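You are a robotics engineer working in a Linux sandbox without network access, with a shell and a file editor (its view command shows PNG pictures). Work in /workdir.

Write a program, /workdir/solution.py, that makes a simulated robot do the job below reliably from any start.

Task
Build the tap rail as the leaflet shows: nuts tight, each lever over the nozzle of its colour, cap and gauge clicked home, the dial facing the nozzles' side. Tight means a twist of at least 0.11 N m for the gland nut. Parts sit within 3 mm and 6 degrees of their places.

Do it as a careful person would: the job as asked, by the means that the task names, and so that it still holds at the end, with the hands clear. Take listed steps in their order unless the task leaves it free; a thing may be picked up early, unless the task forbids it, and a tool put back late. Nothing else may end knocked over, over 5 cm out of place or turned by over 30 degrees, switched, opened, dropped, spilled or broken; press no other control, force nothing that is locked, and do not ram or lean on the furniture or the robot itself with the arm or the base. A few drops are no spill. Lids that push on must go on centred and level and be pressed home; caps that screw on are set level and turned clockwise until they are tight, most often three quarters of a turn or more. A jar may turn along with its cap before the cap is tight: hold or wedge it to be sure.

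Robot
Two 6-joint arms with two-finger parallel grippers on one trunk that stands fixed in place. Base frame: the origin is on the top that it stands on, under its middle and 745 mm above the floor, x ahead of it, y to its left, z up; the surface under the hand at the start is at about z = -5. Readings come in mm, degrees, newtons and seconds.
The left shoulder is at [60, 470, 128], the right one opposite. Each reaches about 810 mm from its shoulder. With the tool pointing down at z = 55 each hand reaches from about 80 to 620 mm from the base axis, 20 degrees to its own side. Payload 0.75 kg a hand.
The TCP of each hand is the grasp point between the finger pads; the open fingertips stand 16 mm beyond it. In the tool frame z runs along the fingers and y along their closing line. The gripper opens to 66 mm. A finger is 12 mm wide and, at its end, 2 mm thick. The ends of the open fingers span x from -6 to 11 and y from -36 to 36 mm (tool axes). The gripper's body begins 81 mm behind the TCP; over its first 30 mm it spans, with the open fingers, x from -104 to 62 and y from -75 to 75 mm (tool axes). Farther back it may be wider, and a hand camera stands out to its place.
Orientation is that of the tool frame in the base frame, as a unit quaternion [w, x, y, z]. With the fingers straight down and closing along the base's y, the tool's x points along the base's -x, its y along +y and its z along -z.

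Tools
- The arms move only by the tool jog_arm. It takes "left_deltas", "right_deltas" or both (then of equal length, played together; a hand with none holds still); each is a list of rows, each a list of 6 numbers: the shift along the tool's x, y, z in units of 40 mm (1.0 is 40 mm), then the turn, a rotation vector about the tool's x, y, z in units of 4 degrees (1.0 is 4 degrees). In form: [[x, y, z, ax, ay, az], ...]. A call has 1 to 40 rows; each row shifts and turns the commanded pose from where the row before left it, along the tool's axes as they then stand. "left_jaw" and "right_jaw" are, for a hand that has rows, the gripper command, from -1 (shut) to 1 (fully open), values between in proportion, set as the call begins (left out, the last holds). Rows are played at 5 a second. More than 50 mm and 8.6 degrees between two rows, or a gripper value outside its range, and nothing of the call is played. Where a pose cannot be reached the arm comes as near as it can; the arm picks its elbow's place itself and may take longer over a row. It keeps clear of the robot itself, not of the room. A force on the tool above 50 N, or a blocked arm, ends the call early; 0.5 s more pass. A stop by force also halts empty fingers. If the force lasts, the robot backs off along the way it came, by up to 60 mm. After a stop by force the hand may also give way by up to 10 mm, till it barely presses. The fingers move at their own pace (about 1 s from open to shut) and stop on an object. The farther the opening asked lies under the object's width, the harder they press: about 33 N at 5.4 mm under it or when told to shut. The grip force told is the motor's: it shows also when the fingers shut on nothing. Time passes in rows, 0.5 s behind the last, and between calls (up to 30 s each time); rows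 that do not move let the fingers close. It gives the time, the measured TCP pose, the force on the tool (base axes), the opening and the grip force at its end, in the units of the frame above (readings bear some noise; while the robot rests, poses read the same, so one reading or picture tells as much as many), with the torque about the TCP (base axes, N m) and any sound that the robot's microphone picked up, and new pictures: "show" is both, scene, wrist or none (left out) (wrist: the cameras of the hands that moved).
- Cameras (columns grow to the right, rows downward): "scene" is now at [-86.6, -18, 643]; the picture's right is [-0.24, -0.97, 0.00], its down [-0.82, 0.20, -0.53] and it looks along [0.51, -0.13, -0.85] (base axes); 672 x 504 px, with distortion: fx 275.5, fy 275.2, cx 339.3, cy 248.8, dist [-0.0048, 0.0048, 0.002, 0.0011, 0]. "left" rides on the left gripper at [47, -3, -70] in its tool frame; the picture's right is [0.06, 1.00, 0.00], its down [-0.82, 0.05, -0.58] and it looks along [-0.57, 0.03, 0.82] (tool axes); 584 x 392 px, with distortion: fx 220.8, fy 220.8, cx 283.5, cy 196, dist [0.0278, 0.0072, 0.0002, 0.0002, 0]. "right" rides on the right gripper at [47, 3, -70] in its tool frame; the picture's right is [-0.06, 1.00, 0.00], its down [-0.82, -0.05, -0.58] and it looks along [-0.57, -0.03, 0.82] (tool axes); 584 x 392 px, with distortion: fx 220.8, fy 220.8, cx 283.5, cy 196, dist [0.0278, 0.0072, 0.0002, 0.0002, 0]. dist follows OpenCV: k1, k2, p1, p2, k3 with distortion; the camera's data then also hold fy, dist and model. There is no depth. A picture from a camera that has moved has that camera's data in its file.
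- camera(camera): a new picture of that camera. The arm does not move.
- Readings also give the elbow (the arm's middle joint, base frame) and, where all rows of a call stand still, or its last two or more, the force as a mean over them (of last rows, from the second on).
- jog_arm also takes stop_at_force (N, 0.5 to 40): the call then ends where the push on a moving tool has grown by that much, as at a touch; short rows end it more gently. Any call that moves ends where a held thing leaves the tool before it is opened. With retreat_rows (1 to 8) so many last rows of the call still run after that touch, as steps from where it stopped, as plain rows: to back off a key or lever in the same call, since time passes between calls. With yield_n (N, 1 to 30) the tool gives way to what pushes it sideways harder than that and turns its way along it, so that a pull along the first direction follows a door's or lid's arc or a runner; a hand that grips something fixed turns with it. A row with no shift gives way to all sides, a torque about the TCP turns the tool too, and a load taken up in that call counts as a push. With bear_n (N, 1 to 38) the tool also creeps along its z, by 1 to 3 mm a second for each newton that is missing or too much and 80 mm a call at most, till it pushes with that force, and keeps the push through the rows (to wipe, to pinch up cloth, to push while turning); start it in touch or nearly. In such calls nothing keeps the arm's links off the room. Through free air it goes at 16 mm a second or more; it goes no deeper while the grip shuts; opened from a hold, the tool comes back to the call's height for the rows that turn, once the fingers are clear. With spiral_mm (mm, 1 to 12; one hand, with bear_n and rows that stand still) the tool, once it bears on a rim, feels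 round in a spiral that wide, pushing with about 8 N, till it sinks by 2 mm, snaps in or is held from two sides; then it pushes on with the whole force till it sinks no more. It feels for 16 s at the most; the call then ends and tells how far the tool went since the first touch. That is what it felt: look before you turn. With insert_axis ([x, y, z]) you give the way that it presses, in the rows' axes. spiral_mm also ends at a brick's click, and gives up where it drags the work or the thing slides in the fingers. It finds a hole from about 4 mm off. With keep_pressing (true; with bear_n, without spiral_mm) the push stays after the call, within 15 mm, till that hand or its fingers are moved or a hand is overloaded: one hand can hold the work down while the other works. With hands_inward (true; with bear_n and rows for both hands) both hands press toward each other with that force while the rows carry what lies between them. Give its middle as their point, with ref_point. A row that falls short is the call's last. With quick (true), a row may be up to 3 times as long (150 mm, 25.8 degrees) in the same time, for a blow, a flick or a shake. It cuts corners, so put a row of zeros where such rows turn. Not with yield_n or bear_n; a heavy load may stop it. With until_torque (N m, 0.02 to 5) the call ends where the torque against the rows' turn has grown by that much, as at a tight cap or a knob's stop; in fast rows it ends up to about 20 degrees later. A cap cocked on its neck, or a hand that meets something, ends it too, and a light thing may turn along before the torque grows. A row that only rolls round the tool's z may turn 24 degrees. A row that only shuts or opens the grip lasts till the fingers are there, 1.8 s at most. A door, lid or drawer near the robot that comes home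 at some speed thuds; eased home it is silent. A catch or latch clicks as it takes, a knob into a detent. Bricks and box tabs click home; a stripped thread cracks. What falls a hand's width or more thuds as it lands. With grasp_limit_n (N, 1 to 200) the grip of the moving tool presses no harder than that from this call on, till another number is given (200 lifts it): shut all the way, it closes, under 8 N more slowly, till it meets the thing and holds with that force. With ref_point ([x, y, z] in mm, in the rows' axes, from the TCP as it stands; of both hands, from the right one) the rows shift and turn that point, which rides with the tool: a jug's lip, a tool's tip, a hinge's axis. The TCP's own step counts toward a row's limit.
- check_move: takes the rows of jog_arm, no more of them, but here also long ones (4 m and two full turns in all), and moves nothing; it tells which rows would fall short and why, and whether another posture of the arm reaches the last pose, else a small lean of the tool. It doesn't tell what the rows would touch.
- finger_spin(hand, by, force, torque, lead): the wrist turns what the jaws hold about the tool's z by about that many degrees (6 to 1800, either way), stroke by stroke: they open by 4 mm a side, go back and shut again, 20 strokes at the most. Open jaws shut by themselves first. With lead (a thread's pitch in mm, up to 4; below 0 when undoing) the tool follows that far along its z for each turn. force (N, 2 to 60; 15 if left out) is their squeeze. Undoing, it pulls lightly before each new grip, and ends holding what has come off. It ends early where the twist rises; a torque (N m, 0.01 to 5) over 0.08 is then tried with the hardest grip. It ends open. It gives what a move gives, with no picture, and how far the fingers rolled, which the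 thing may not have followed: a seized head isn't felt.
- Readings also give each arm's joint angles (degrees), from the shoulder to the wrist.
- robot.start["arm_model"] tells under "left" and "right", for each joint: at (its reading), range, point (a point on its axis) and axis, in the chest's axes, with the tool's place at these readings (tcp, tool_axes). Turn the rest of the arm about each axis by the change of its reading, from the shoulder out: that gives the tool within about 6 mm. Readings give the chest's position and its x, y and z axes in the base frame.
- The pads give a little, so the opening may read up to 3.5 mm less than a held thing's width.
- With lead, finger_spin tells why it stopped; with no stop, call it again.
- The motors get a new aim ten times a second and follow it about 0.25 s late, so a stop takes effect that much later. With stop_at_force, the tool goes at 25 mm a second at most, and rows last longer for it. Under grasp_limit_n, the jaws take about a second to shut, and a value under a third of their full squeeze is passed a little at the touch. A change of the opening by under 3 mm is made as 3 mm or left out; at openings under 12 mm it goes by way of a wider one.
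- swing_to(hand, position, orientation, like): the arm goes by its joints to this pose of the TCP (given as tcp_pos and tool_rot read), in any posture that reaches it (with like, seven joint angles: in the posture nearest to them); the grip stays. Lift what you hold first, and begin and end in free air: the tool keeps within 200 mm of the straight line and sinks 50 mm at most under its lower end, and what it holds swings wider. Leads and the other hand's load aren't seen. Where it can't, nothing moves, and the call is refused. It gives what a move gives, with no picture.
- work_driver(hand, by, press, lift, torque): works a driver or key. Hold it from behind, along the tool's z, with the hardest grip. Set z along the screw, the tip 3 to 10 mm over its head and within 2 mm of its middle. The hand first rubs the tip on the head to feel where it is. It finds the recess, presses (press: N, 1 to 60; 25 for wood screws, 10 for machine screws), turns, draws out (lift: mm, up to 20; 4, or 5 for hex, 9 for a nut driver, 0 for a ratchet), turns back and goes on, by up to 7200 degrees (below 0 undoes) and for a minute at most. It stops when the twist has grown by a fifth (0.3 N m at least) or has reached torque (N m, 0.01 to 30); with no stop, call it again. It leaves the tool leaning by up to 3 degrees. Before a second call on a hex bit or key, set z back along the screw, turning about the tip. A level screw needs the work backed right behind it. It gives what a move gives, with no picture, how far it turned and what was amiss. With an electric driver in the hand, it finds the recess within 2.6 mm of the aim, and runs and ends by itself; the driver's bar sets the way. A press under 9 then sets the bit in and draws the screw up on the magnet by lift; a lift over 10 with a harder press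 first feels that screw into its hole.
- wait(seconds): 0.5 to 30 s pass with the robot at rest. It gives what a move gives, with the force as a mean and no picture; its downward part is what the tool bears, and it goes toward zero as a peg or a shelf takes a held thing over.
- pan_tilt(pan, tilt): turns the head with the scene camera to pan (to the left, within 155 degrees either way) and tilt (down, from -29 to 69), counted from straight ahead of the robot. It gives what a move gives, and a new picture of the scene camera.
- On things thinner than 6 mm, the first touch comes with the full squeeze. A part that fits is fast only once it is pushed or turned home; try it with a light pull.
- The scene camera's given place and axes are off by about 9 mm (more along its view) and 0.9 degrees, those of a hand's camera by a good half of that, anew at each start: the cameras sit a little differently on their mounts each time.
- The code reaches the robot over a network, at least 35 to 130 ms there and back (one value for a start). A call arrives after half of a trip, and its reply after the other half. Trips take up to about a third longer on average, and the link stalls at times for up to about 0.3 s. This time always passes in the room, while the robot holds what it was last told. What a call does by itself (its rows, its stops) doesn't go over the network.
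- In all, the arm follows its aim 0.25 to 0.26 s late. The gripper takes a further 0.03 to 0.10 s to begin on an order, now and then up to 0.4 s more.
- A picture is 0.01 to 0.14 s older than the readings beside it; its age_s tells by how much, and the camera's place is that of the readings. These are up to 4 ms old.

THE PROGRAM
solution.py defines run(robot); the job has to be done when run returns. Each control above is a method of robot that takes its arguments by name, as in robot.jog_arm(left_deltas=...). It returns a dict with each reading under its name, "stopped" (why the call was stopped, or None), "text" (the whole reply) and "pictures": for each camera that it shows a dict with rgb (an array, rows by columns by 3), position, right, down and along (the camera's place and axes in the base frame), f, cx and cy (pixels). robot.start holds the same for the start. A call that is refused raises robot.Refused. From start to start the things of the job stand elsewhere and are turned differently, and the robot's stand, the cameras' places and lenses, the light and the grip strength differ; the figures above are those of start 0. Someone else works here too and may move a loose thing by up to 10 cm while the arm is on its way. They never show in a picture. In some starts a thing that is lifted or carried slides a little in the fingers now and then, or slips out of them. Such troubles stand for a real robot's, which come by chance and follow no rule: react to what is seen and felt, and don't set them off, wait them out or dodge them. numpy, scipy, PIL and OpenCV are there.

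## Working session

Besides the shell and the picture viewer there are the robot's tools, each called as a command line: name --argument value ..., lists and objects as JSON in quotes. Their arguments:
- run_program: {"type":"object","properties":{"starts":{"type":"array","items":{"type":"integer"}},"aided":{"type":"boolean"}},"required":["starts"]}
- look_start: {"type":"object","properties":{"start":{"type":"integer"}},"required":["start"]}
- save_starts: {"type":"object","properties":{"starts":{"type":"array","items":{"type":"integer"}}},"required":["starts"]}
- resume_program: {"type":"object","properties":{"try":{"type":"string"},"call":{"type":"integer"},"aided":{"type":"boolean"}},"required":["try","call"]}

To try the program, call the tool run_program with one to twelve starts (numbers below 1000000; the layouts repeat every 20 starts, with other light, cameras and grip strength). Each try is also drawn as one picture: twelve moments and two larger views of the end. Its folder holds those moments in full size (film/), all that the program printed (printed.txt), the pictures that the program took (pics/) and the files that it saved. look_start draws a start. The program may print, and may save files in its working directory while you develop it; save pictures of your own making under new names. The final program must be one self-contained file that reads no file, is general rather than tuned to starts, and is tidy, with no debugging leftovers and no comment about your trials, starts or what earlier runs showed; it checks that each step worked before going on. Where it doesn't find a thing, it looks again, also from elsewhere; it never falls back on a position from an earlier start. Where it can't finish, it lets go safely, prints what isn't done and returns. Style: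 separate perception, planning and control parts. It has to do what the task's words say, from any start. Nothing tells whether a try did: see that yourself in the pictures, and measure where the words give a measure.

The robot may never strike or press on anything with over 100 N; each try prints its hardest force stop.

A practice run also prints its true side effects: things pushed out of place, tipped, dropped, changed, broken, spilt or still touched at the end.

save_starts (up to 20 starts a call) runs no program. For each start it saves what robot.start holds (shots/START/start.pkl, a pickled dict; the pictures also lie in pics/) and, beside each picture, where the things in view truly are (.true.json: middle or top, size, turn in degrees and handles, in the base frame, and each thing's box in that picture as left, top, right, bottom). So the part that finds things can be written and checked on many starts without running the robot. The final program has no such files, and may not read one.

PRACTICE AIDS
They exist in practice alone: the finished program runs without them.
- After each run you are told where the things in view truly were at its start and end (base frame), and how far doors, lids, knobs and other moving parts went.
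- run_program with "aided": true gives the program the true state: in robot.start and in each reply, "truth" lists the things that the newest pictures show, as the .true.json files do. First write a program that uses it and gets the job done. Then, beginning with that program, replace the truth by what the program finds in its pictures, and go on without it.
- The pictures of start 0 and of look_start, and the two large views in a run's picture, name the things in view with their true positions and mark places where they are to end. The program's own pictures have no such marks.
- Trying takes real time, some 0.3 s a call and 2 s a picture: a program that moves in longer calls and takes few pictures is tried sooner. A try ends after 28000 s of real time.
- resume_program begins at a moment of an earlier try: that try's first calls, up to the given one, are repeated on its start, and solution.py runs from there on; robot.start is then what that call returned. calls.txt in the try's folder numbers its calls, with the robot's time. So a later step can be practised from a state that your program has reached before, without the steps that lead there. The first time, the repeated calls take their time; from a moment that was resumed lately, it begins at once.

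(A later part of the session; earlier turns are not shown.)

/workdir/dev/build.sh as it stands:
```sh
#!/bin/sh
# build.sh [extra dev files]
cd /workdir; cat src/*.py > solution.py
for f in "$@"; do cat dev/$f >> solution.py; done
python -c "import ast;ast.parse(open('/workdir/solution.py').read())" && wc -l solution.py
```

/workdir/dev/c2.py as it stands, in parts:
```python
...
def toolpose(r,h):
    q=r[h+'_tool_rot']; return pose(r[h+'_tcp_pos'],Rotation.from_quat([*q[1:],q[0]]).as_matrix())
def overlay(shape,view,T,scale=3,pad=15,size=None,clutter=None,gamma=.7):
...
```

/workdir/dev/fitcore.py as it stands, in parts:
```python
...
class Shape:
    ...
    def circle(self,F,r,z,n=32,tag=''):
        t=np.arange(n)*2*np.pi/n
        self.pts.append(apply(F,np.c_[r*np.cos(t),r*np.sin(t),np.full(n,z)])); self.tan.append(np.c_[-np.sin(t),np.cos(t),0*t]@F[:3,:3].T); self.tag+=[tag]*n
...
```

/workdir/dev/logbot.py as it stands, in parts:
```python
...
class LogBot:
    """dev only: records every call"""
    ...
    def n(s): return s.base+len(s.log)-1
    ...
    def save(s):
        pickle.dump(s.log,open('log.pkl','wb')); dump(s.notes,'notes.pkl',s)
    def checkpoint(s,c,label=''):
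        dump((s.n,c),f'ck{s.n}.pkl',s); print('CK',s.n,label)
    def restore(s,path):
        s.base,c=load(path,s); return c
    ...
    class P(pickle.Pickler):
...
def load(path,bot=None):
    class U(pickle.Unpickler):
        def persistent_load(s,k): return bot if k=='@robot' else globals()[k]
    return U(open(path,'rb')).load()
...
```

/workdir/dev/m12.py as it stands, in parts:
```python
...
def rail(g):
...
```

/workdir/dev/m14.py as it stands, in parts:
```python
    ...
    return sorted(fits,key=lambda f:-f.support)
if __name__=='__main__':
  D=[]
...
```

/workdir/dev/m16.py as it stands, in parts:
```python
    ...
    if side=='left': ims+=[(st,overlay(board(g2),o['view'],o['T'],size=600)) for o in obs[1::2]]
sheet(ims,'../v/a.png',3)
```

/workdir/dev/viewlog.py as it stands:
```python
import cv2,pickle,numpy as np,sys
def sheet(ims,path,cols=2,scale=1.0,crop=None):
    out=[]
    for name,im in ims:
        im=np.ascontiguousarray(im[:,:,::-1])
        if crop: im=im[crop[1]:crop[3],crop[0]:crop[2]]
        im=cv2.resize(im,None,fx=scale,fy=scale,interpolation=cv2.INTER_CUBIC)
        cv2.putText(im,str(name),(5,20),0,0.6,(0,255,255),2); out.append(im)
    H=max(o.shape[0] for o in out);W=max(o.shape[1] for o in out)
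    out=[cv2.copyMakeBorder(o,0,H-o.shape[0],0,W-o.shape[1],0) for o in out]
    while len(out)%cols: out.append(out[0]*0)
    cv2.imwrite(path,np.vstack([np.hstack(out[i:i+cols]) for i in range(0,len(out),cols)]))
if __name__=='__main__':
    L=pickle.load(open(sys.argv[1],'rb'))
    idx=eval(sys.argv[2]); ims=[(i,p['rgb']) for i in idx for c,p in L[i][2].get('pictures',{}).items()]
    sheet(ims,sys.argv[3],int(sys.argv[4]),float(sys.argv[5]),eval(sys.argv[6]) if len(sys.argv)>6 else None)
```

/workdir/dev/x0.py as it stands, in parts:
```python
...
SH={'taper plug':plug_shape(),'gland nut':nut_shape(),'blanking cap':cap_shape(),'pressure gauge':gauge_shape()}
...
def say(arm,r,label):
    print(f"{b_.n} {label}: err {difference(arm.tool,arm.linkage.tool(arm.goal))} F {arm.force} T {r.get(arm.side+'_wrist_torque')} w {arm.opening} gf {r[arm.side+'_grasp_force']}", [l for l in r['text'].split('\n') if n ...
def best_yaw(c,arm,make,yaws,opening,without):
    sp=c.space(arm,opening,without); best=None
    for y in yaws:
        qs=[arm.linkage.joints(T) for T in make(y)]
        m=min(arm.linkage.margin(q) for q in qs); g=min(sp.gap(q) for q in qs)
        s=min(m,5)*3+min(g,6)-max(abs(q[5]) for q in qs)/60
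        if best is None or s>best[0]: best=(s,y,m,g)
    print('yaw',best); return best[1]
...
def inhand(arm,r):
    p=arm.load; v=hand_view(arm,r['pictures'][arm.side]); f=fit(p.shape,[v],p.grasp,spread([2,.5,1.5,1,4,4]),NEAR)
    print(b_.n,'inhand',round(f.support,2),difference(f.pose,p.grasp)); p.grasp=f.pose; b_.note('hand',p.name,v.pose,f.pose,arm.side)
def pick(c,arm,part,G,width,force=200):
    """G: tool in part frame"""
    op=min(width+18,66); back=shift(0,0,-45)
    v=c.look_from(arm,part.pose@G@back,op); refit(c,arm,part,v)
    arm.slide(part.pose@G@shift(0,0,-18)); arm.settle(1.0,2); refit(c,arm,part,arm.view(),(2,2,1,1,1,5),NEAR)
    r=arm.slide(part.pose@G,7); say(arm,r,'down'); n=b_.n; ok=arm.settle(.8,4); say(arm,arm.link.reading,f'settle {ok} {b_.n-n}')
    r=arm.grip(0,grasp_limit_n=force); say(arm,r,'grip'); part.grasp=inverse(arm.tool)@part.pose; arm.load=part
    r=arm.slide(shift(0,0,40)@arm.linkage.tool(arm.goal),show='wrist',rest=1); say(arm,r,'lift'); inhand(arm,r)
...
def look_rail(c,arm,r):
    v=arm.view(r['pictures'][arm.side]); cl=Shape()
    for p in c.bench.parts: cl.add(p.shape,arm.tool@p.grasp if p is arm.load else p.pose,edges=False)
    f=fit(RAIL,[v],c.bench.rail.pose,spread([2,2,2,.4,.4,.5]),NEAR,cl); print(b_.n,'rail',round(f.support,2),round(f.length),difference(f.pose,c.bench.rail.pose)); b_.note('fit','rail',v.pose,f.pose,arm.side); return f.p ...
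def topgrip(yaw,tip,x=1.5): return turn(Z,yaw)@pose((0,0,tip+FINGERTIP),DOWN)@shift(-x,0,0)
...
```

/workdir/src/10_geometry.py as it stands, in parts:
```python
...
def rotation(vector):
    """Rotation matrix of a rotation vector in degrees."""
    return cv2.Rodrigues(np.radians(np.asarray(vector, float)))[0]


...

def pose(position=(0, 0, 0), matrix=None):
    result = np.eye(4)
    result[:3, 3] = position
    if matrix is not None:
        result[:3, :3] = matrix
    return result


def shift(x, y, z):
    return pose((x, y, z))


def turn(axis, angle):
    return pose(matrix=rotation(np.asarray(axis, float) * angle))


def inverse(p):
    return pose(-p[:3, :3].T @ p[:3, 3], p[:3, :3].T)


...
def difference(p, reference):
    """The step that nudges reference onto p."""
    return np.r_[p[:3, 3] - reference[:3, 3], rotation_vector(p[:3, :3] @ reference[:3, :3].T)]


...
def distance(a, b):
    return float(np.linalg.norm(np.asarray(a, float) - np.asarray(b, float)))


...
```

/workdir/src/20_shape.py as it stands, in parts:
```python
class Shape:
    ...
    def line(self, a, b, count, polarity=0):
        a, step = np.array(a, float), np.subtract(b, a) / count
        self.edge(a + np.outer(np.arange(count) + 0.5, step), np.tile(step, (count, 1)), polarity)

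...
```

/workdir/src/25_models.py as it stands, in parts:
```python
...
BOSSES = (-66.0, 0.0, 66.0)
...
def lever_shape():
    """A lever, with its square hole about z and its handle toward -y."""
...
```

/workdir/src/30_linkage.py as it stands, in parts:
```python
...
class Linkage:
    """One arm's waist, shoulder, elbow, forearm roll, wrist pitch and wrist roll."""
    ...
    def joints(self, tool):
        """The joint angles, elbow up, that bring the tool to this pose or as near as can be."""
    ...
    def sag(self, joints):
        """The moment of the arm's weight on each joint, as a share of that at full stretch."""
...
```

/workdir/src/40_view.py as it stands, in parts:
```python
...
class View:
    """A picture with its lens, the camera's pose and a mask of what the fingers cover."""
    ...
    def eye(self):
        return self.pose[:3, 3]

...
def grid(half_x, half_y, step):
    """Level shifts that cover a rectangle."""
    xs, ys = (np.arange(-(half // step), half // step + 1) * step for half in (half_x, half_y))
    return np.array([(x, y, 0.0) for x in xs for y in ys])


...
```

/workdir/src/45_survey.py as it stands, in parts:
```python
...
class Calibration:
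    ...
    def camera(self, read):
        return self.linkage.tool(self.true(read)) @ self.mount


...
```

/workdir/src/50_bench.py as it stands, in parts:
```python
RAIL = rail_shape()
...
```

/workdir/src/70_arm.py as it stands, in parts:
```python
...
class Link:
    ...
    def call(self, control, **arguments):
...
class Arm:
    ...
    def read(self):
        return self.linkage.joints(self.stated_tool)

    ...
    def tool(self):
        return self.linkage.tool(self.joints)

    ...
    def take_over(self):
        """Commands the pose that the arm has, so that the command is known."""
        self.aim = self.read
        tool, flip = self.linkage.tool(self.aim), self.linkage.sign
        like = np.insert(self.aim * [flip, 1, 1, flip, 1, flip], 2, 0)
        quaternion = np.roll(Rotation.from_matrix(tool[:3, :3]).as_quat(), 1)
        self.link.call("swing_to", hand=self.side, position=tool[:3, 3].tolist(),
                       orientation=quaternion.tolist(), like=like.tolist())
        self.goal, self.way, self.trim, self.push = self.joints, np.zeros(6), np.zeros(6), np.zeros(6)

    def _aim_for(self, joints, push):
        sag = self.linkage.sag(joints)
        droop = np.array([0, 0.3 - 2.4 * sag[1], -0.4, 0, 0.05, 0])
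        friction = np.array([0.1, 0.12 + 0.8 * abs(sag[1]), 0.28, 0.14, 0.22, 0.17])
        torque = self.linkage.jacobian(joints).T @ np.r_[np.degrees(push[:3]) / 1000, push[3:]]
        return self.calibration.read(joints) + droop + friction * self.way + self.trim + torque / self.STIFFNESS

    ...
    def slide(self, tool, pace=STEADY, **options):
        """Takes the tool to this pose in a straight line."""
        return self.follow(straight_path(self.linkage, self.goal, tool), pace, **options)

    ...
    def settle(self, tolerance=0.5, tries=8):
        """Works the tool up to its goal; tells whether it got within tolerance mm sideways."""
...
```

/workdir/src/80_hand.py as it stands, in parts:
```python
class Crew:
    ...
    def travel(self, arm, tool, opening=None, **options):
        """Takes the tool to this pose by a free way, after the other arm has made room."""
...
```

```bash
cd /workdir && sed -e 's/\["left joints.*//' runs/009_start1/printed.txt | head -36 | cut -c1-170; cat > dev/show.py <<'EOF'
from c2 import *
exec(open('/workdir/dev/logbot.py').read()); exec(open('/workdir/dev/x0.py').read())
d=sorted(glob.glob('/workdir/runs/'+sys.argv[1]))[-1]; L=pickle.load(open(d+'/log.pkl','rb')); N=load(d+'/notes.pkl'); ims=[]
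N=[n for n in N if n[1] in('fit','hand')]; N=eval('N'+(sys.argv[2] if len(sys.argv)>2 else '[:]'))
for i,k,name,cam,T,side in N:
    r=L[i][2]; v=View(r['pictures'][side],cam); sh=RAIL if name=='rail' else SH.get(name) or lever_shape()
    ims.append((f'{i} {k}',overlay(sh,v,T,size=int(sys.argv[4]) if len(sys.argv)>4 else 330,pad=14)))
sheet(ims,'/workdir/v/a.png',int(sys.argv[3]) if len(sys.argv)>3 else 5)
EOF
cd dev; python show.py 009_start1 "[:10]" 5
```

```text
CK 32 calibrated
rail [268.36 -46.86  -3.41] [('left', array([308.11, 214.79,  -3.41,   0.  ,   0.  , -86.67])), ('right', array([ 359.39, -352.54,   -3.41,    0.  ,    0.  ,  -89.67]))]
reach 516.2756410018414
yaw (np.float64(20.40840622085047), 270, 29.294973558991302, 11.211119342430097)
33 refit taper plug 0.64 [-0.62 -0.58  0.24 -0.62 -0.19 -4.24]
35 refit taper plug 0.63 [ 0.48  0.16  0.28  0.93 -0.56 -4.02]
36 down: err [ 0.33 -0.97  2.47 -0.22 -0.03 -0.13] F [ 0.1 -0.6  3.3] T [0.05, 0.16, 0.05] w 29.9 gf 0.2 
37 settle True 1: err [-0.47 -0.49  0.09 -0.21  0.08 -0.03] F [ 0.6 -0.2  2.2] T [0.03, 0.15, 0.01] w 29.9 gf 0.1 
38 grip: err [-0.25  0.   -0.1  -0.12 -0.05 -0.15] F [0.5 0.  4.9] T [0.04, 0.13, 0.03] w 11.1 gf 30.3 
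39 lift: err [-2.19  1.46 -4.67  0.66  0.25 -0.12] F [ 0.7  0.5 -5.8] T [-0.02, -0.12, 0.0] w 11.1 gf 30.1 
39 inhand 0.56 [-0.11 -0.2   0.07  0.6   0.84  1.93]
40 over: err [-1.72 -0.87  2.05 -0.29 -0.05 -0.15] F [ 0.6 -1.   1.5] T [0.13, 0.11, 0.0] w 11.1 gf 29.8 
40 inhand 0.62 [ 0.37 -0.26  0.74 -0.01  1.59 -2.26]
40 rail 0.76 2189 [-0.13 -0.94  0.92  0.01  0.1  -0.03]
46 settle True 5: err [ 0.08  0.48  0.27 -0.01  0.13  0.12] F [-0.6  0.9 -4. ] T [-0.16, 0.03, 0.02] w 11.1 gf 30.5 
47 z 50 -> 54.9: err [ 1.93 -1.12  4.87 -0.54 -0.5  -0.07] F [ 0.5 -1.4  1.6] T [0.13, 0.1, 0.01] w 11.1 gf 30.1 
48 inhand 0.62 [ 0.02 -0.07 -0.34 -0.29 -0.28 -2.52]
50 rail 0.81 2142 [-0.14 -0.33  1.04  0.07  0.1   0.01]
50 refit taper plug 0.29 [ 1.94  1.84 -2.39  0.66  1.25  3.02]
plug in rail [ 2.42  4.23 54.41  0.12  0.87  5.5 ]
CK 50 plug
reach 557.2789392671334
yaw (np.float64(19.687834633432637), 30, 10.433244994362624, 8.171870043850738)
51 refit taper plug 0.52 [-2.51 -0.03 -0.06 -0.23 -0.21  2.61]
54 refit taper plug 0.51 [-0.08 -0.35 -0.03 -0.    0.26 -0.82]
55 down: err [-0.08 -0.78  2.33 -0.15 -0.32 -0.19] F [ 0.3 -0.8  2.8] T [0.14, 0.08, -0.05] w 29.9 gf 0.0 
56 settle True 1: err [-0.1  -0.39  0.03 -0.16 -0.31 -0.21] F [ 0.2 -0.3  3. ] T [0.14, 0.06, -0.04] w 29.9 gf 0.1 
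57 grip: err [-0.73 -0.69 -1.69 -0.3  -0.12 -0.31] F [-1.   0.9  1.3] T [0.03, -0.07, -0.05] w 11.1 gf 29.9 
58 lift: err [-1.81  1.83 -5.11  0.49  0.63 -0.3 ] F [ 0.3 -1.6 -4.1] T [-0.04, -0.12, -0.01] w 11.1 gf 30.3 
58 inhand 0.49 [-0.24 -0.08  1.06 -0.48  0.3  -4.76]
59 over: err [ 0.28 -0.31 -1.26  0.35  0.14 -0.35] F [  6.5 -15.5   0.5] T [0.11, 0.05, 0.0] w 11.1 gf 30.1 
59 inhand 0.67 [-0.25  0.01  0.63 -0.42  0.22 -5.25]
59 rail 0.72 818 [-0.03 -0.08 -0.2   0.16 -0.03 -0.18]
68 settle False 8: err [-0.38  0.48 -0.98  0.19  0.05 -0.07] F [-3.9 10.3 -2.6] T [-0.18, 0.0, -0.03] w 11.1 gf 30.3 
69 z 50 -> 48.3: err [-0.41  0.31 -1.68  0.19  0.05 -0.14] F [ 1.5 -2.6  0.8] T [0.08, 0.08, 0.02] w 11.1 gf 30.2 
70 z 42 -> 42.4: err [ 0.04 -0.58  0.39 -0.04 -0.05 -0.19] F [ 1.3 -1.   2.4] T [0.14, 0.09, 0.01] w 11.1 gf 30.5 
```

View /workdir/v/a.png

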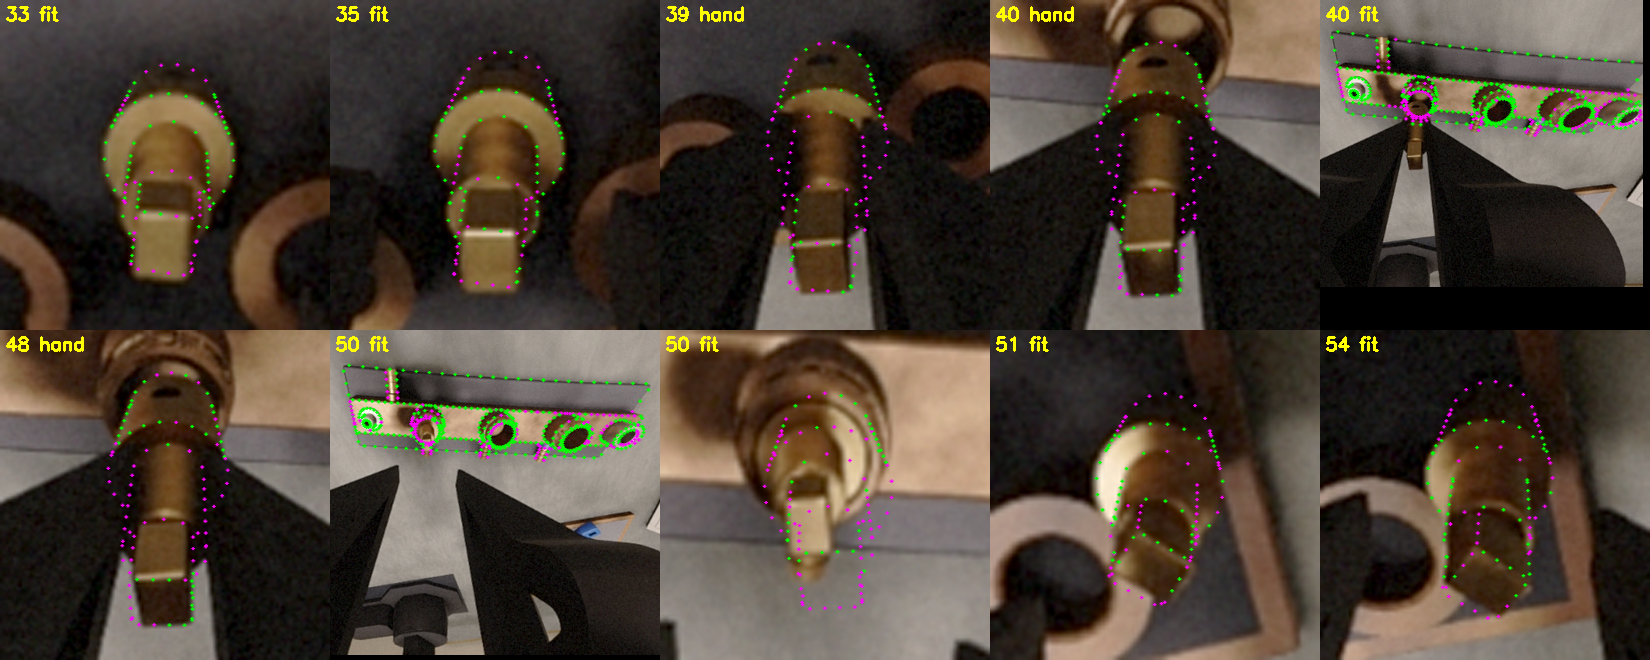

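```bash
cd /workdir/dev && cat > m17.py <<'EOF'
from c2 import *
def track(d):
    L=pickle.load(open(d+'/log.pkl','rb')); out=[]; cmd={}; way={}; lk={h:Linkage(h) for h in('left','right')}
    for i,(nm,k,r) in enumerate(L):
        if nm=='swing_to':
            h=k['hand']; q=k['orientation']; cmd[h]=pose(k['position'],Rotation.from_quat([*q[1:],q[0]]).as_matrix()); way[h]=np.zeros(6)
        if nm=='jog_arm':
            for h in lk:
                if h+'_deltas' not in k: continue
                for row in k[h+'_deltas']:
                    q0=lk[h].joints(cmd[h]); cmd[h]=cmd[h]@pose(np.array(row[:3])*40,rotation(np.array(row[3:])*4)); way[h]=np.clip(way[h]+(lk[h].joints(cmd[h])-q0),-2.5,2.5)
                q=lk[h].joints(toolpose(r,h)); out.append(dict(i=i,h=h,q=q,e=lk[h].joints(cmd[h])-q,way=way[h].copy(),sag=lk[h].sag(q),n=len(k[h+'_deltas']),rest=not any(k[h+'_deltas'][-1]),gf=r[h+'_grasp_force']))
    return out
if __name__=='__main__':
    import matplotlib; matplotlib.use('Agg'); import matplotlib.pyplot as plt
    runs=['008_start0','008_start3','009_start1']; fig,ax=plt.subplots(3,6,figsize=(19,9))
    for a,d in zip(ax,runs):
        O=track('/workdir/runs/'+d)
        for j in range(6):
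            for h,m in(('left','o'),('right','x')):
                o=[x for x in O if x['h']==h]; a[j].scatter([x['sag'][j] if j in(1,2,4) else x['way'][j]+np.random.randn()*.05 for x in o],[x['e'][j] for x in o],c=[x['way'][j] for x in o],cmap='coolwarm',marker=m,vmin=-2.5,vmax=2.5,s=18)
            a[j].set_title(f'{d} j{j}'); a[j].grid()
        s=np.linspace(0,.9,5)
        for w in(-1,1): a[1].plot(s,.3-2.4*s+w*(.12+.8*s),'k',lw=.5); a[2].plot(s+.1,-.4+w*.28+0*s,'k',lw=.5)
    plt.tight_layout(); plt.savefig('../v/a.png',dpi=90)
EOF
python m17.py
```

```text
Traceback (most recent call last):
  File "/workdir/dev/m17.py", line 15, in <module>
    import matplotlib; matplotlib.use('Agg'); import matplotlib.pyplot as plt
    ^^^^^^^^^^^^^^^^^
ModuleNotFoundError: No module named 'matplotlib'
```

View /workdir/v/a.png

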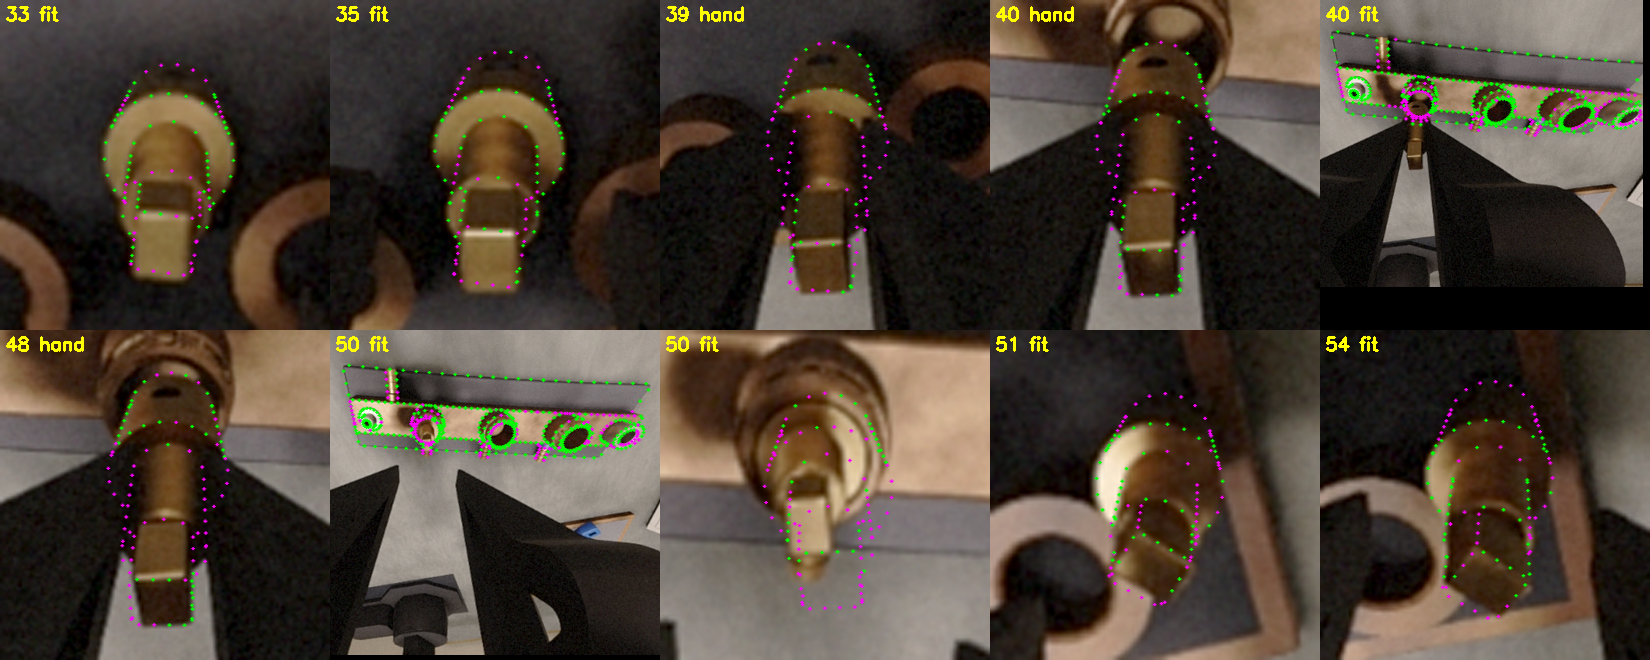

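```bash
cd /workdir/dev && cat >> c2.py <<'EOF'
def plot(series,title='',size=(300,260),xr=None,yr=None):
    """series: (x,y,colour(s),style) style 'o','x','-'"""
    W,H=size; im=np.full((H,W,3),255,np.uint8); xs=np.concatenate([np.ravel(s[0]) for s in series]); ys=np.concatenate([np.ravel(s[1]) for s in series])
    x0,x1=xr or (xs.min(),xs.max()+1e-6); y0,y1=yr or (ys.min(),ys.max()+1e-6); P=lambda x,y:(int(35+(x-x0)/(x1-x0)*(W-45)),int(H-20-(y-y0)/(y1-y0)*(H-45)))
    for lo,hi,ax in((x0,x1,0),(y0,y1,1)):
        st=10**np.floor(np.log10((hi-lo)/2.5)); st*=[k for k in(1,2,5,10) if (hi-lo)/st/k<8][0]
        for t in np.arange(np.ceil(lo/st)*st,hi,st):
            a,b=(P(t,y0),P(t,y1)) if ax==0 else (P(x0,t),P(x1,t)); cv2.line(im,a,b,(215,)*3); cv2.putText(im,f'{round(t,3):g}',(a[0]-8,H-5) if ax==0 else (0,a[1]+4),0,.36,(0,0,0))
    for x,y,c,st in series:
        p=[P(a,b) for a,b in zip(x,y)]; cs=c if np.ndim(c)==2 else [c]*len(p)
        if st=='-': cv2.polylines(im,[np.array(p)],False,c,1,cv2.LINE_AA)
        else:
            for q,k in zip(p,cs): k=tuple(int(u) for u in k); cv2.circle(im,q,3,k,-1) if st=='o' else cv2.drawMarker(im,q,k,cv2.MARKER_TILTED_CROSS,7,1)
    cv2.putText(im,title,(40,14),0,.45,(0,0,0)); return ('',im)
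EOF
python - <<'EOF'
from m17 import *
ims=[]
for d in ['008_start0','008_start3','009_start1']:
    O=track('/workdir/runs/'+d)
    for j in range(6):
        S=[]
        for h,m in(('left','o'),('right','x')):
            o=[x for x in O if x['h']==h]; S.append(([x['sag'][j] if j in(1,2) else x['way'][j]+np.random.randn()*.05 for x in o],[x['e'][j] for x in o],[(255*(x['way'][j]+2.5)/5,0,255*(2.5-x['way'][j])/5) for x in o],m))
        s=np.linspace(0,.9,5)
        for w in(-1,1):
            if j==1: S.append((s,.3-2.4*s+w*(.12+.8*s),(0,0,0),'-'))
            if j==2: S.append((s+.1,-.4+w*.28+0*s,(0,0,0),'-'))
        ims.append(plot(S,f'{d} j{j}'))
sheet(ims,'../v/a.png',6)
EOF
```

```text
(no output)
```

View /workdir/v/a.png

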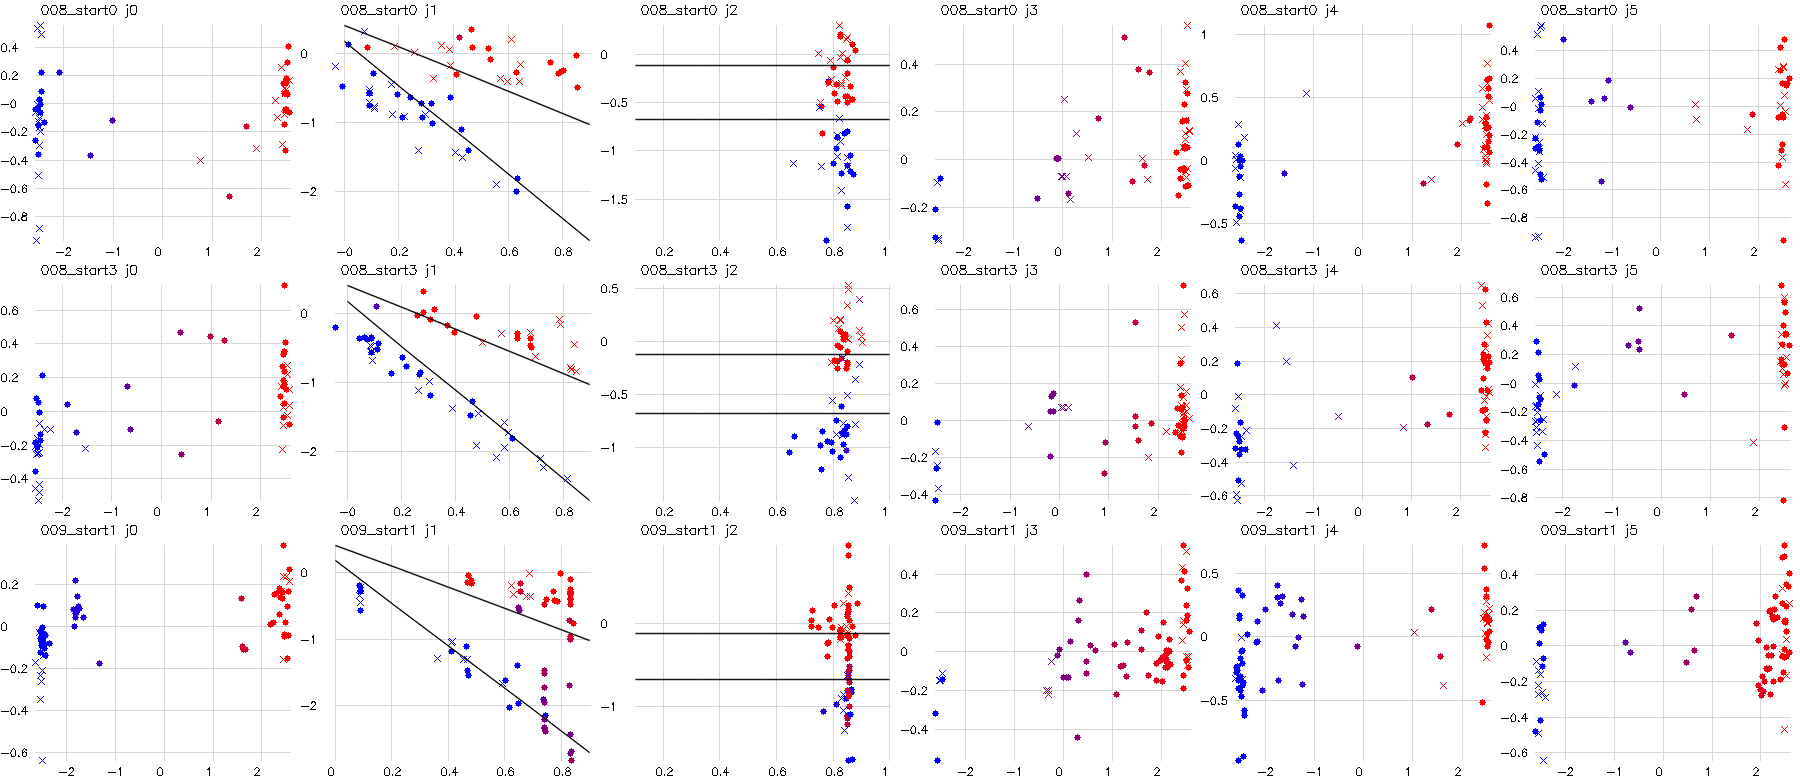

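```bash
cd /workdir/dev && python - <<'EOF'
from m17 import *
O=track('/workdir/runs/009_start1'); np.set_printoptions(precision=2,formatter={'float':lambda x:f'{x:6.2f}'})
for a,b in((40,47),(59,74)):
    o=[x for x in O if a<=x['i']<=b]; q0=o[2]['q']
    for x in o: print(x['i'],x['n'],'aim',x['q']+x['e']-q0,'read',x['q']-q0)
EOF
```

```text
40 17 aim [ -0.60   0.08  -2.61   1.43   2.88  -3.18] read [ -0.70   0.48  -2.72   1.38   3.23  -3.31]
41 5 aim [  0.05  -2.07  -0.13   0.37  -0.14  -0.24] read [ -0.17   0.32  -0.22   0.81   0.10  -0.74]
42 1 aim [  0.14  -2.34  -0.14   0.01   0.02   0.08] read [  0.00   0.00   0.00   0.00   0.00   0.00]
43 1 aim [  0.13  -2.36  -0.37   0.25   0.26  -0.17] read [  0.04  -0.03   0.06   0.20   0.14  -0.32]
44 1 aim [  0.10  -2.36  -0.66   0.36   0.38  -0.17] read [  0.00  -0.15   0.14   0.20   0.17  -0.36]
45 1 aim [  0.08  -2.10  -0.98   0.47   0.48  -0.16] read [  0.00  -0.15   0.14   0.20   0.17  -0.36]
46 1 aim [  0.07  -1.83  -1.28   0.64   0.62  -0.16] read [  0.02  -0.11  -0.13   0.24   0.29  -0.36]
47 4 aim [  0.06  -0.54   0.31   0.62  -1.15  -0.10] read [ -0.01  -0.06   0.45   0.68  -1.04  -0.25]
59 19 aim [  0.03  -1.87  -2.46  -0.03   2.27  -5.70] read [  0.09   0.94  -3.41  -0.18   3.24  -5.28]
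60 8 aim [ -0.09  -2.32  -0.18   0.12   0.10  -0.06] read [ -0.03   0.37  -1.00   0.19   1.04  -0.40]
61 1 aim [ -0.10  -2.71   0.43  -0.02  -0.41  -0.02] read [  0.00   0.00   0.00   0.00   0.00   0.00]
62 1 aim [ -0.13  -2.81   0.19  -0.03  -0.05  -0.28] read [ -0.01  -0.37   0.37   0.00  -0.00  -0.01]
63 1 aim [ -0.16  -2.24  -0.40  -0.04   0.30  -0.54] read [ -0.09  -0.55   0.61   0.11  -0.11  -0.32]
64 1 aim [ -0.15  -1.26  -1.07  -0.13   0.71  -0.57] read [ -0.09  -0.55  -0.55   0.02   1.09  -0.69]
65 1 aim [ -0.14  -0.67  -0.75  -0.15   0.12  -0.32] read [ -0.06  -0.35  -0.41  -0.08   0.55  -0.31]
66 1 aim [ -0.13  -0.48  -0.58  -0.13  -0.06  -0.33] read [ -0.09  -0.19  -0.01  -0.08  -0.02  -0.32]
67 1 aim [ -0.12  -0.43  -0.81  -0.11   0.31  -0.34] read [ -0.05  -0.13  -0.09  -0.19   0.05  -0.28]
68 1 aim [ -0.11  -0.42  -0.96  -0.00   0.62  -0.36] read [ -0.07  -0.09  -0.11  -0.01   0.45  -0.31]
69 4 aim [ -0.11  -0.41   1.03  -0.00  -1.33  -0.39] read [ -0.08  -0.02   1.43  -0.01  -1.15  -0.27]
70 4 aim [ -0.11  -0.33   2.42  -0.00  -2.79  -0.42] read [ -0.07   0.07   2.39   0.00  -2.47  -0.22]
71 3 aim [ -0.11  -0.24   3.39   0.00  -3.85  -0.45] read [ -0.08   0.24   3.24   0.00  -3.49  -0.32]
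72 3 aim [ -0.11  -0.15   4.00   0.00  -4.55  -0.46] read [ -0.02   0.10   4.88   0.04  -4.88  -0.33]
73 3 aim [ -0.11  -0.06   4.59   0.00  -5.23  -0.48] read [ -0.00   0.22   4.90   0.04  -5.02  -0.31]
74 3 aim [ -0.11   0.05   5.15   0.01  -5.90  -0.49] read [ -0.02   0.16   4.97   0.05  -5.28  -0.21]
```

```bash
cd /workdir && python - <<'EOF'
p='src/70_arm.py'; s=open(p).read()
s=s.replace("[0, 0.3 - 2.4 * sag[1], -0.4, 0, 0.05, 0]","[0, -1.75 * sag[1], -0.52, 0, 0, 0]").replace("[0.1, 0.12 + 0.8 * abs(sag[1]), 0.28, 0.14, 0.22, 0.17]","[0.11, 0.22 + abs(sag[1]), 0.42, 0.13, 0.2, 0.17]")
open(p,'w').write(s)
p='dev/x0.py'; s=open(p).read()
s=s.replace("""[l for l in r['text'].split('\\n') if not l.startswith(('t:','left_','right_','chest','head','truth'))][:4])""","""' | '.join(l for l in r['text'].split('\\n') if not l.startswith(('t:','left_','right_','chest','head','truth','left joints','right joints')))[:500])""")
s+='''
def where(arm,site): return difference(inverse(site)@arm.tool@arm.load.grasp,np.eye(4))
def moveto(arm,site,x,y,z,pace=5,**k): return arm.slide(site@shift(x,y,z)@inverse(arm.load.grasp),pace,**k)
'''
open(p,'w').write(s)
EOF
cat > dev/x2.py <<'EOF'

def run(robot):
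    global b_
    b=b_=LogBot(robot)
    try:
        c=b.restore('/workdir/runs/009_start1/ck77.pkl'); c.link.reading=robot.start; arm=c.arms['left']; arm.trim*=0
        plugs=[p for p in c.bench.parts if 'plug' in p.name]
        for p,x,yaw in zip(plugs,BOSSES,(7,-13)): p.pose=c.bench.rail.pose@shift(x,0,29)@turn(Z,yaw)
        nut=[p for p in c.bench.parts if 'nut' in p.name][2]; x=BOSSES[0]; site=c.bench.rail.pose@shift(x,0,0)
        y=best_yaw(c,arm,lambda y:[nut.pose@topgrip(y,3,0)],range(0,360,15),54,(nut,))
        pick(c,arm,nut,topgrip(y,3,0),36)
        ys=best_yaw(c,arm,lambda y:[site@shift(0,0,95)@turn(Z,y)@inverse(nut.grasp)],range(0,360,15),40,(nut,))
        r=c.travel(arm,site@shift(0,0,98)@turn(Z,ys)@inverse(nut.grasp),rest=1,show='wrist'); say(arm,r,'over'); inhand(arm,r); site=look_rail(c,arm,r)@shift(x,0,0)@turn(Z,ys)
        b.checkpoint(c,'nut over')
        for dx,dy in((3.5,0),(0,2.5),(-2,0),(0,-1.5),(0,0)):
            moveto(arm,site,dx,dy,84); arm.settle(.6,3); print('  start',where(arm,site))
            for z in(80,77,74,71,68,65):
                r=moveto(arm,site,dx,dy,z); print(b.n,z,where(arm,site),arm.force)
                if where(arm,site)[2]>z+5: break
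            moveto(arm,site,dx,dy,88)
        for z in(80,70,62,56,52,48,45):
            r=moveto(arm,site,0,0,z); print(b.n,z,where(arm,site),arm.force)
            if where(arm,site)[2]>z+4: break
        inhand(arm,b.camera(camera='left')); b.checkpoint(c,'nut down')
    finally: b.save()
EOF
sh dev/build.sh logbot.py x0.py x2.py
```

```text
1264 solution.py
```

resume_program --try "009_start1" --call 77 --aided true

```text
start 1: the program ran to its end; ended at 246 s after 72 calls; force stops 0; side effects: tp nut2 is still touched; picture: runs/010_start1/film.png
truly, at the start (base frame, mm): tap rail middle [272.0, -47.0, 27.0], turned -19.0 degrees; taper plug middle [352.0, 256.0, 37.0], turned 84.0 degrees; red tap lever middle [466.0, -436.0, 17.0], turned -90.0 degrees; taper plug middle [409.0, 171.0, 37.0], turned -136.0 degrees; yellow tap lever middle [221.0, -253.0, 9.0], turned -97.0 degrees; taper plug middle [366.0, 177.0, 37.0], turned -51.0 degrees; blue tap lever middle [393.0, -270.0, 17.0], turned -59.0 degrees; gland nut middle [272.0, 319.0, 14.0], turned 13.0 degrees; gland nut middle [390.0, 318.0, 17.0], turned 46.0 degrees; gland nut middle [248.0, 117.0, 17.0], turned 10.0 degrees; blanking cap middle [153.0, 225.0, 10.0], turned 27.0 degrees; pressure gauge middle [326.0, -438.0, 21.0], turned 129.0 degrees; tap rail parts board middle [363.0, -351.0, 12.0], turned -90.0 degrees; tap rail parts board middle [311.0, 215.0, 13.0], turned -87.0 degrees; tap rail leaflet middle [585.0, -80.0, 132.0], turned -86.0 degrees
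truly, at the end (base frame, mm): tap rail middle [272.0, -47.0, 27.0], turned -19.0 degrees; taper plug middle [210.0, -25.0, 56.0], turned -16.0 degrees; red tap lever middle [466.0, -436.0, 17.0], turned -90.0 degrees; yellow tap lever middle [221.0, -253.0, 9.0], turned -97.0 degrees; blue tap lever middle [393.0, -270.0, 17.0], turned -59.0 degrees; gland nut middle [272.0, 319.0, 14.0], turned 13.0 degrees; gland nut middle [210.0, -25.0, 56.0], turned -1.0 degrees; blanking cap middle [153.0, 225.0, 10.0], turned 27.0 degrees; pressure gauge middle [326.0, -438.0, 21.0], turned 129.0 degrees; tap rail parts board middle [311.0, 215.0, 13.0], turned -87.0 degrees; tap rail parts board middle [363.0, -351.0, 12.0], turned -90.0 degrees; tap rail leaflet middle [585.0, -80.0, 132.0], turned -86.0 degrees
.08 85.49 -0.2  -0.   -0.23]
92 80 [ 4.01  0.01 78.32  0.26  0.07  0.06] [-1.5  1.6  1.6]
93 77 [ 3.74 -0.45 75.18  0.08  0.21  0.03] [ 0.6 -2.5  3. ]
94 74 [ 2.21  0.31 71.1   0.22  0.4  -0.16] [ 0.8 -3.3  1.5]
95 71 [ 2.34 -0.11 68.8   0.14  0.31 -0.01] [-0.1 -1.4  1.8]
96 68 [ 2.44 -0.56 66.48 -0.02  0.29 -0.03] [ 0.4 -0.6  2.1]
97 65 [ 2.77 -1.06 64.18 -0.09  0.2  -0.05] [ 0.7 -1.1  3.9]
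  start [-0.96  3.77 85.9   0.17  0.12  0.08]
103 80 [-1.05  3.4  79.89 -0.3  -0.09  0.02] [ 0.9 -2.8  1.8]
104 77 [-1.15  3.83 75.22  0.32  0.15  0.01] [-2.1  3.9  2.4]
105 74 [-1.03  3.29 75.2   0.16  0.13  0.  ] [0.4 2.9 6.2]
106 71 [-0.9   3.27 75.5   0.09  0.04  0.01] [-0.5  4.9  9.1]
107 68 [-0.05  0.94 75.33 -0.46 -0.11 -0.08] [-1.5  3.  10.4]
  start [-2.37 -0.74 82.55  0.09  0.02 -0.25]
113 80 [-3.65  0.36 78.96  0.29  0.29 -0.11] [ 1.3 -4.1  1.6]
114 77 [-3.66  0.28 75.36  0.06  0.19 -0.15] [ 1.7 -3.6  5.5]
115 74 [-3.41 -0.71 75.32 -0.26  0.15 -0.16] [ 1.5 -3.1 10.2]
116 71 [-3.04 -1.05 75.22 -0.39 -0.04 -0.16] [ 0.6 -2.1 11.8]
117 68 [-2.44  0.19 66.75  0.05  0.2  -0.04] [0.  1.  0.9]
118 65 [-2.21  0.14 64.36 -0.09  0.02 -0.06] [ 1.2 -2.8  1.5]
  start [-0.76 -2.16 83.28 -0.09  0.16  0.08]
124 80 [-0.4  -1.24 77.92 -0.07  0.01  0.04] [ 1.3 -1.6  1.2]
125 77 [-0.54 -0.94 75.62 -0.07  0.01  0.02] [ 0.7 -2.7  2.1]
126 74 [-0.61 -0.25 73.04 -0.07  0.02  0.  ] [ 1.  -2.3  2. ]
127 71 [ 0.27  0.93 68.88  0.48  0.18 -0.09] [-1.6  4.6  0.5]
128 68 [ 0.56 -0.43 67.55  0.24  0.07 -0.01] [-0.2  0.4  0.7]
129 65 [ 0.89 -0.73 65.25  0.17 -0.02 -0.03] [ 0. -2.  3.]
  start [ 0.68  1.2  80.28  0.41  0.07  0.07]
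135 80 [ 1.01  0.28 78.25  0.25  0.06  0.06] [ 1.3 -0.9  2.4]
136 77 [ 0.54  0.95 74.17  0.25  0.06  0.02] [ 0.2 -0.9  2.2]
137 74 [ 0.59  1.26 71.27  0.25  0.07  0.  ] [ 0.2 -0.2  2.6]
138 71 [ 0.36  1.34 68.38  0.24  0.07 -0.02] [ 0.9 -1.8  3. ]
139 68 [ 0.71  0.45 64.57  0.17 -0.02 -0.04] [ 0.2 -1.2  2.1]
140 65 [ 0.21  0.95 61.07  0.24  0.08 -0.07] [ 0.1 -3.4  2.5]
142 80 [-0.09  0.7  76.34  0.23  0.22  0.03] [ 0.6 -2.4  1.9]
143 70 [ 0.16  0.51 67.15  0.15  0.14 -0.03] [-0.2 -1.3  2.3]
144 62 [-0.    0.22 58.65  0.15  0.15 -0.25] [ 0.1 -1.7  2.3]
145 56 [ 0.71  0.58 53.05  0.14  0.16 -0.12] [ 0.3 -0.7  2. ]
146 52 [ 0.12 -0.43 49.34  0.2   0.26  0.02] [ 0.4 -1.9  5. ]
147 48 [ 0.1  -0.38 49.23  0.04  0.24  0.01] [ 1.  -3.3 13.6]
148 45 [ 0.12 -0.48 49.22 -0.19  0.13  0.  ] [-0.1 -0.3 15.8]
149 inhand 0.61 [ 0.08 -0.01  0.37 -0.1   2.43  0.16]
CK 149 nut down
```

```bash
cd /workdir && cat > dev/x3.py <<'EOF'

def run(robot):
    global b_
    b=b_=LogBot(robot)
    try:
        c=b.restore('/workdir/runs/010_start1/ck149.pkl'); c.link.reading=robot.start; arm=c.arms['left']; nut=arm.load
        site=c.bench.rail.pose@shift(BOSSES[0],0,0)
        arm.slide(shift(0,0,3)@arm.linkage.tool(arm.goal),5); print(where(arm,site),arm.force,arm.read)
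        for k in range(3):
            t=c.link.reading['t']; r=c.link.call('finger_spin',hand='left',by=360,force=20,torque=.2,lead=2); say(arm,r,'spin'); print(r['t']-t,where(arm,site),arm.read, {k:v for k,v in r.items() if not k.startswith(('left','right','chest','head','text','truth'))})
            r=b.camera(camera='left'); print([(t['centre'],t['yaw'],t['tilt'],t['foot_top_z']) for t in r['truth'] if distance(t['centre'][:2],(210,-25))<70 and 'leaf' not in t['name']])
        r=b.jog_arm(left_deltas=[[0,0,0,0,0,0]]*2); c.link.reading=r; print('still',where(arm,site))
        r=b.jog_arm(left_deltas=[[0,0,-.5,0,0,0]]*2,show='wrist'); c.link.reading=r; print('up40',where(arm,site))
    finally: b.save()
EOF
sh dev/build.sh logbot.py x0.py x3.py
```

```text
1253 solution.py
```

resume_program --try "010_start1" --call 149 --aided true

```text
start 1: the program ran to its end; ended at 420 s after 9 calls; force stops 0; side effects: none; picture: runs/011_start1/film.png
truly, at the start (base frame, mm): tap rail middle [272.0, -47.0, 27.0], turned -19.0 degrees; taper plug middle [352.0, 256.0, 37.0], turned 84.0 degrees; red tap lever middle [466.0, -436.0, 17.0], turned -90.0 degrees; taper plug middle [409.0, 171.0, 37.0], turned -136.0 degrees; yellow tap lever middle [221.0, -253.0, 9.0], turned -97.0 degrees; taper plug middle [366.0, 177.0, 37.0], turned -51.0 degrees; blue tap lever middle [393.0, -270.0, 17.0], turned -59.0 degrees; gland nut middle [272.0, 319.0, 14.0], turned 13.0 degrees; gland nut middle [390.0, 318.0, 17.0], turned 46.0 degrees; gland nut middle [248.0, 117.0, 17.0], turned 10.0 degrees; blanking cap middle [153.0, 225.0, 10.0], turned 27.0 degrees; pressure gauge middle [326.0, -438.0, 21.0], turned 129.0 degrees; tap rail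 parts board middle [363.0, -351.0, 12.0], turned -90.0 degrees; tap rail parts board middle [311.0, 215.0, 13.0], turned -87.0 degrees; tap rail leaflet middle [585.0, -80.0, 132.0], turned -86.0 degrees
truly, at the end (base frame, mm): tap rail middle [272.0, -48.0, 27.0], turned -19.0 degrees; taper plug middle [209.0, -27.0, 56.0], turned -14.0 degrees; red tap lever middle [466.0, -436.0, 17.0], turned -90.0 degrees; taper plug middle [272.0, -47.0, 56.0], turned -32.0 degrees; yellow tap lever middle [221.0, -253.0, 9.0], turned -97.0 degrees; blue tap lever middle [393.0, -270.0, 17.0], turned -59.0 degrees; gland nut middle [272.0, 319.0, 14.0], turned 13.0 degrees; gland nut middle [209.0, -27.0, 55.0], turned 67.0 degrees; blanking cap middle [153.0, 225.0, 10.0], turned 27.0 degrees; pressure gauge middle [326.0, -438.0, 21.0], turned 129.0 degrees; tap rail parts board middle [311.0, 215.0, 13.0], turned -87.0 degrees; tap rail parts board middle [363.0, -351.0, 12.0], turned -90.0 degrees; tap rail leaflet middle [585.0, -80.0, 132.0], turned -86.0 degrees
[ 0.13 -0.74 46.77  2.31  0.85 14.94] [-0.8  2.7 -8.4] [-72.73  32.93  72.09  -2.62  70.56   8.31]
151 spin: err [  -2.22   -1.2    -3.21    2.27   -7.94 -136.44] F [-1.2  2.2  1.1] T [0.06, 0.05, 0.0] w 66.0 gf 0.1 fingers rolled: 357.0 | strokes: 5
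70.69999999999999 [   0.09   -3.49   45.43    5.62   -9.3  -121.34] [-73.28  32.35  73.45  -1.89  68.73 144.19] {'stopped': None, 't': 318.0, 'fingers rolled': 357.0, 'strokes': 5, 'pictures': {}}
[([272.0, -47.0, 27.0], -19.0, 0, [0.0, 54.0]), ([210.0, -25.0, 56.0], -14.0, 0, [29.0, 84.0]), ([272.0, -46.0, 56.0], -32.0, 0, [29.0, 84.0]), ([210.0, -25.0, 56.0], -20.0, 0, [49.0, 63.0])]
153 spin: err [   0.32    0.32   -7.12    2.66   -9.01 -156.24] F [ 0.5 -4.4  0.1] T [0.05, -0.02, 0.05] w 35.0 gf 17.6 fingers rolled: 44.0 | strokes: 3 | stopped: the arm has no room for the strokes
29.100000000000023 [   1.89   -1.58   41.53    5.82  -10.64 -141.13] [-72.91  32.37  74.2   -2.05  67.87 164.45] {'stopped': 'the arm has no room for the strokes', 't': 347.1, 'fingers rolled': 44.0, 'strokes': 3, 'pictures': {}}
[([272.0, -47.0, 27.0], -19.0, 0, [0.0, 54.0]), ([210.0, -25.0, 56.0], -14.0, 0, [29.0, 84.0]), ([272.0, -46.0, 56.0], -32.0, 0, [29.0, 84.0]), ([210.0, -25.0, 55.0], -72.0, 0, [48.0, 62.0])]
155 spin: err [  -4.07   -4.32  -10.15    2.96   -8.14 -130.94] F [ 1.  -3.7  0.2] T [0.14, 0.07, -0.01] w 65.6 gf 0.1 fingers rolled: 203.0 | strokes: 4
70.59999999999997 [  -0.36   -6.88   38.5     6.38   -9.22 -115.85] [-73.87  33.1   73.53  -1.07  67.65 137.84] {'stopped': None, 't': 417.7, 'fingers rolled': 203.0, 'strokes': 4, 'pictures': {}}
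[([272.0, -48.0, 27.0], -19.0, 0, [0.0, 54.0]), ([209.0, -27.0, 56.0], -14.0, 0, [29.0, 84.0]), ([272.0, -47.0, 56.0], -32.0, 0, [29.0, 84.0]), ([209.0, -27.0, 55.0], 67.0, 0, [48.0, 62.0])]
still [  -0.36   -6.88   38.5     6.38   -9.22 -115.85]
up40 [  -3.54   -1.32   65.33    6.47   -7.81 -115.76]
```

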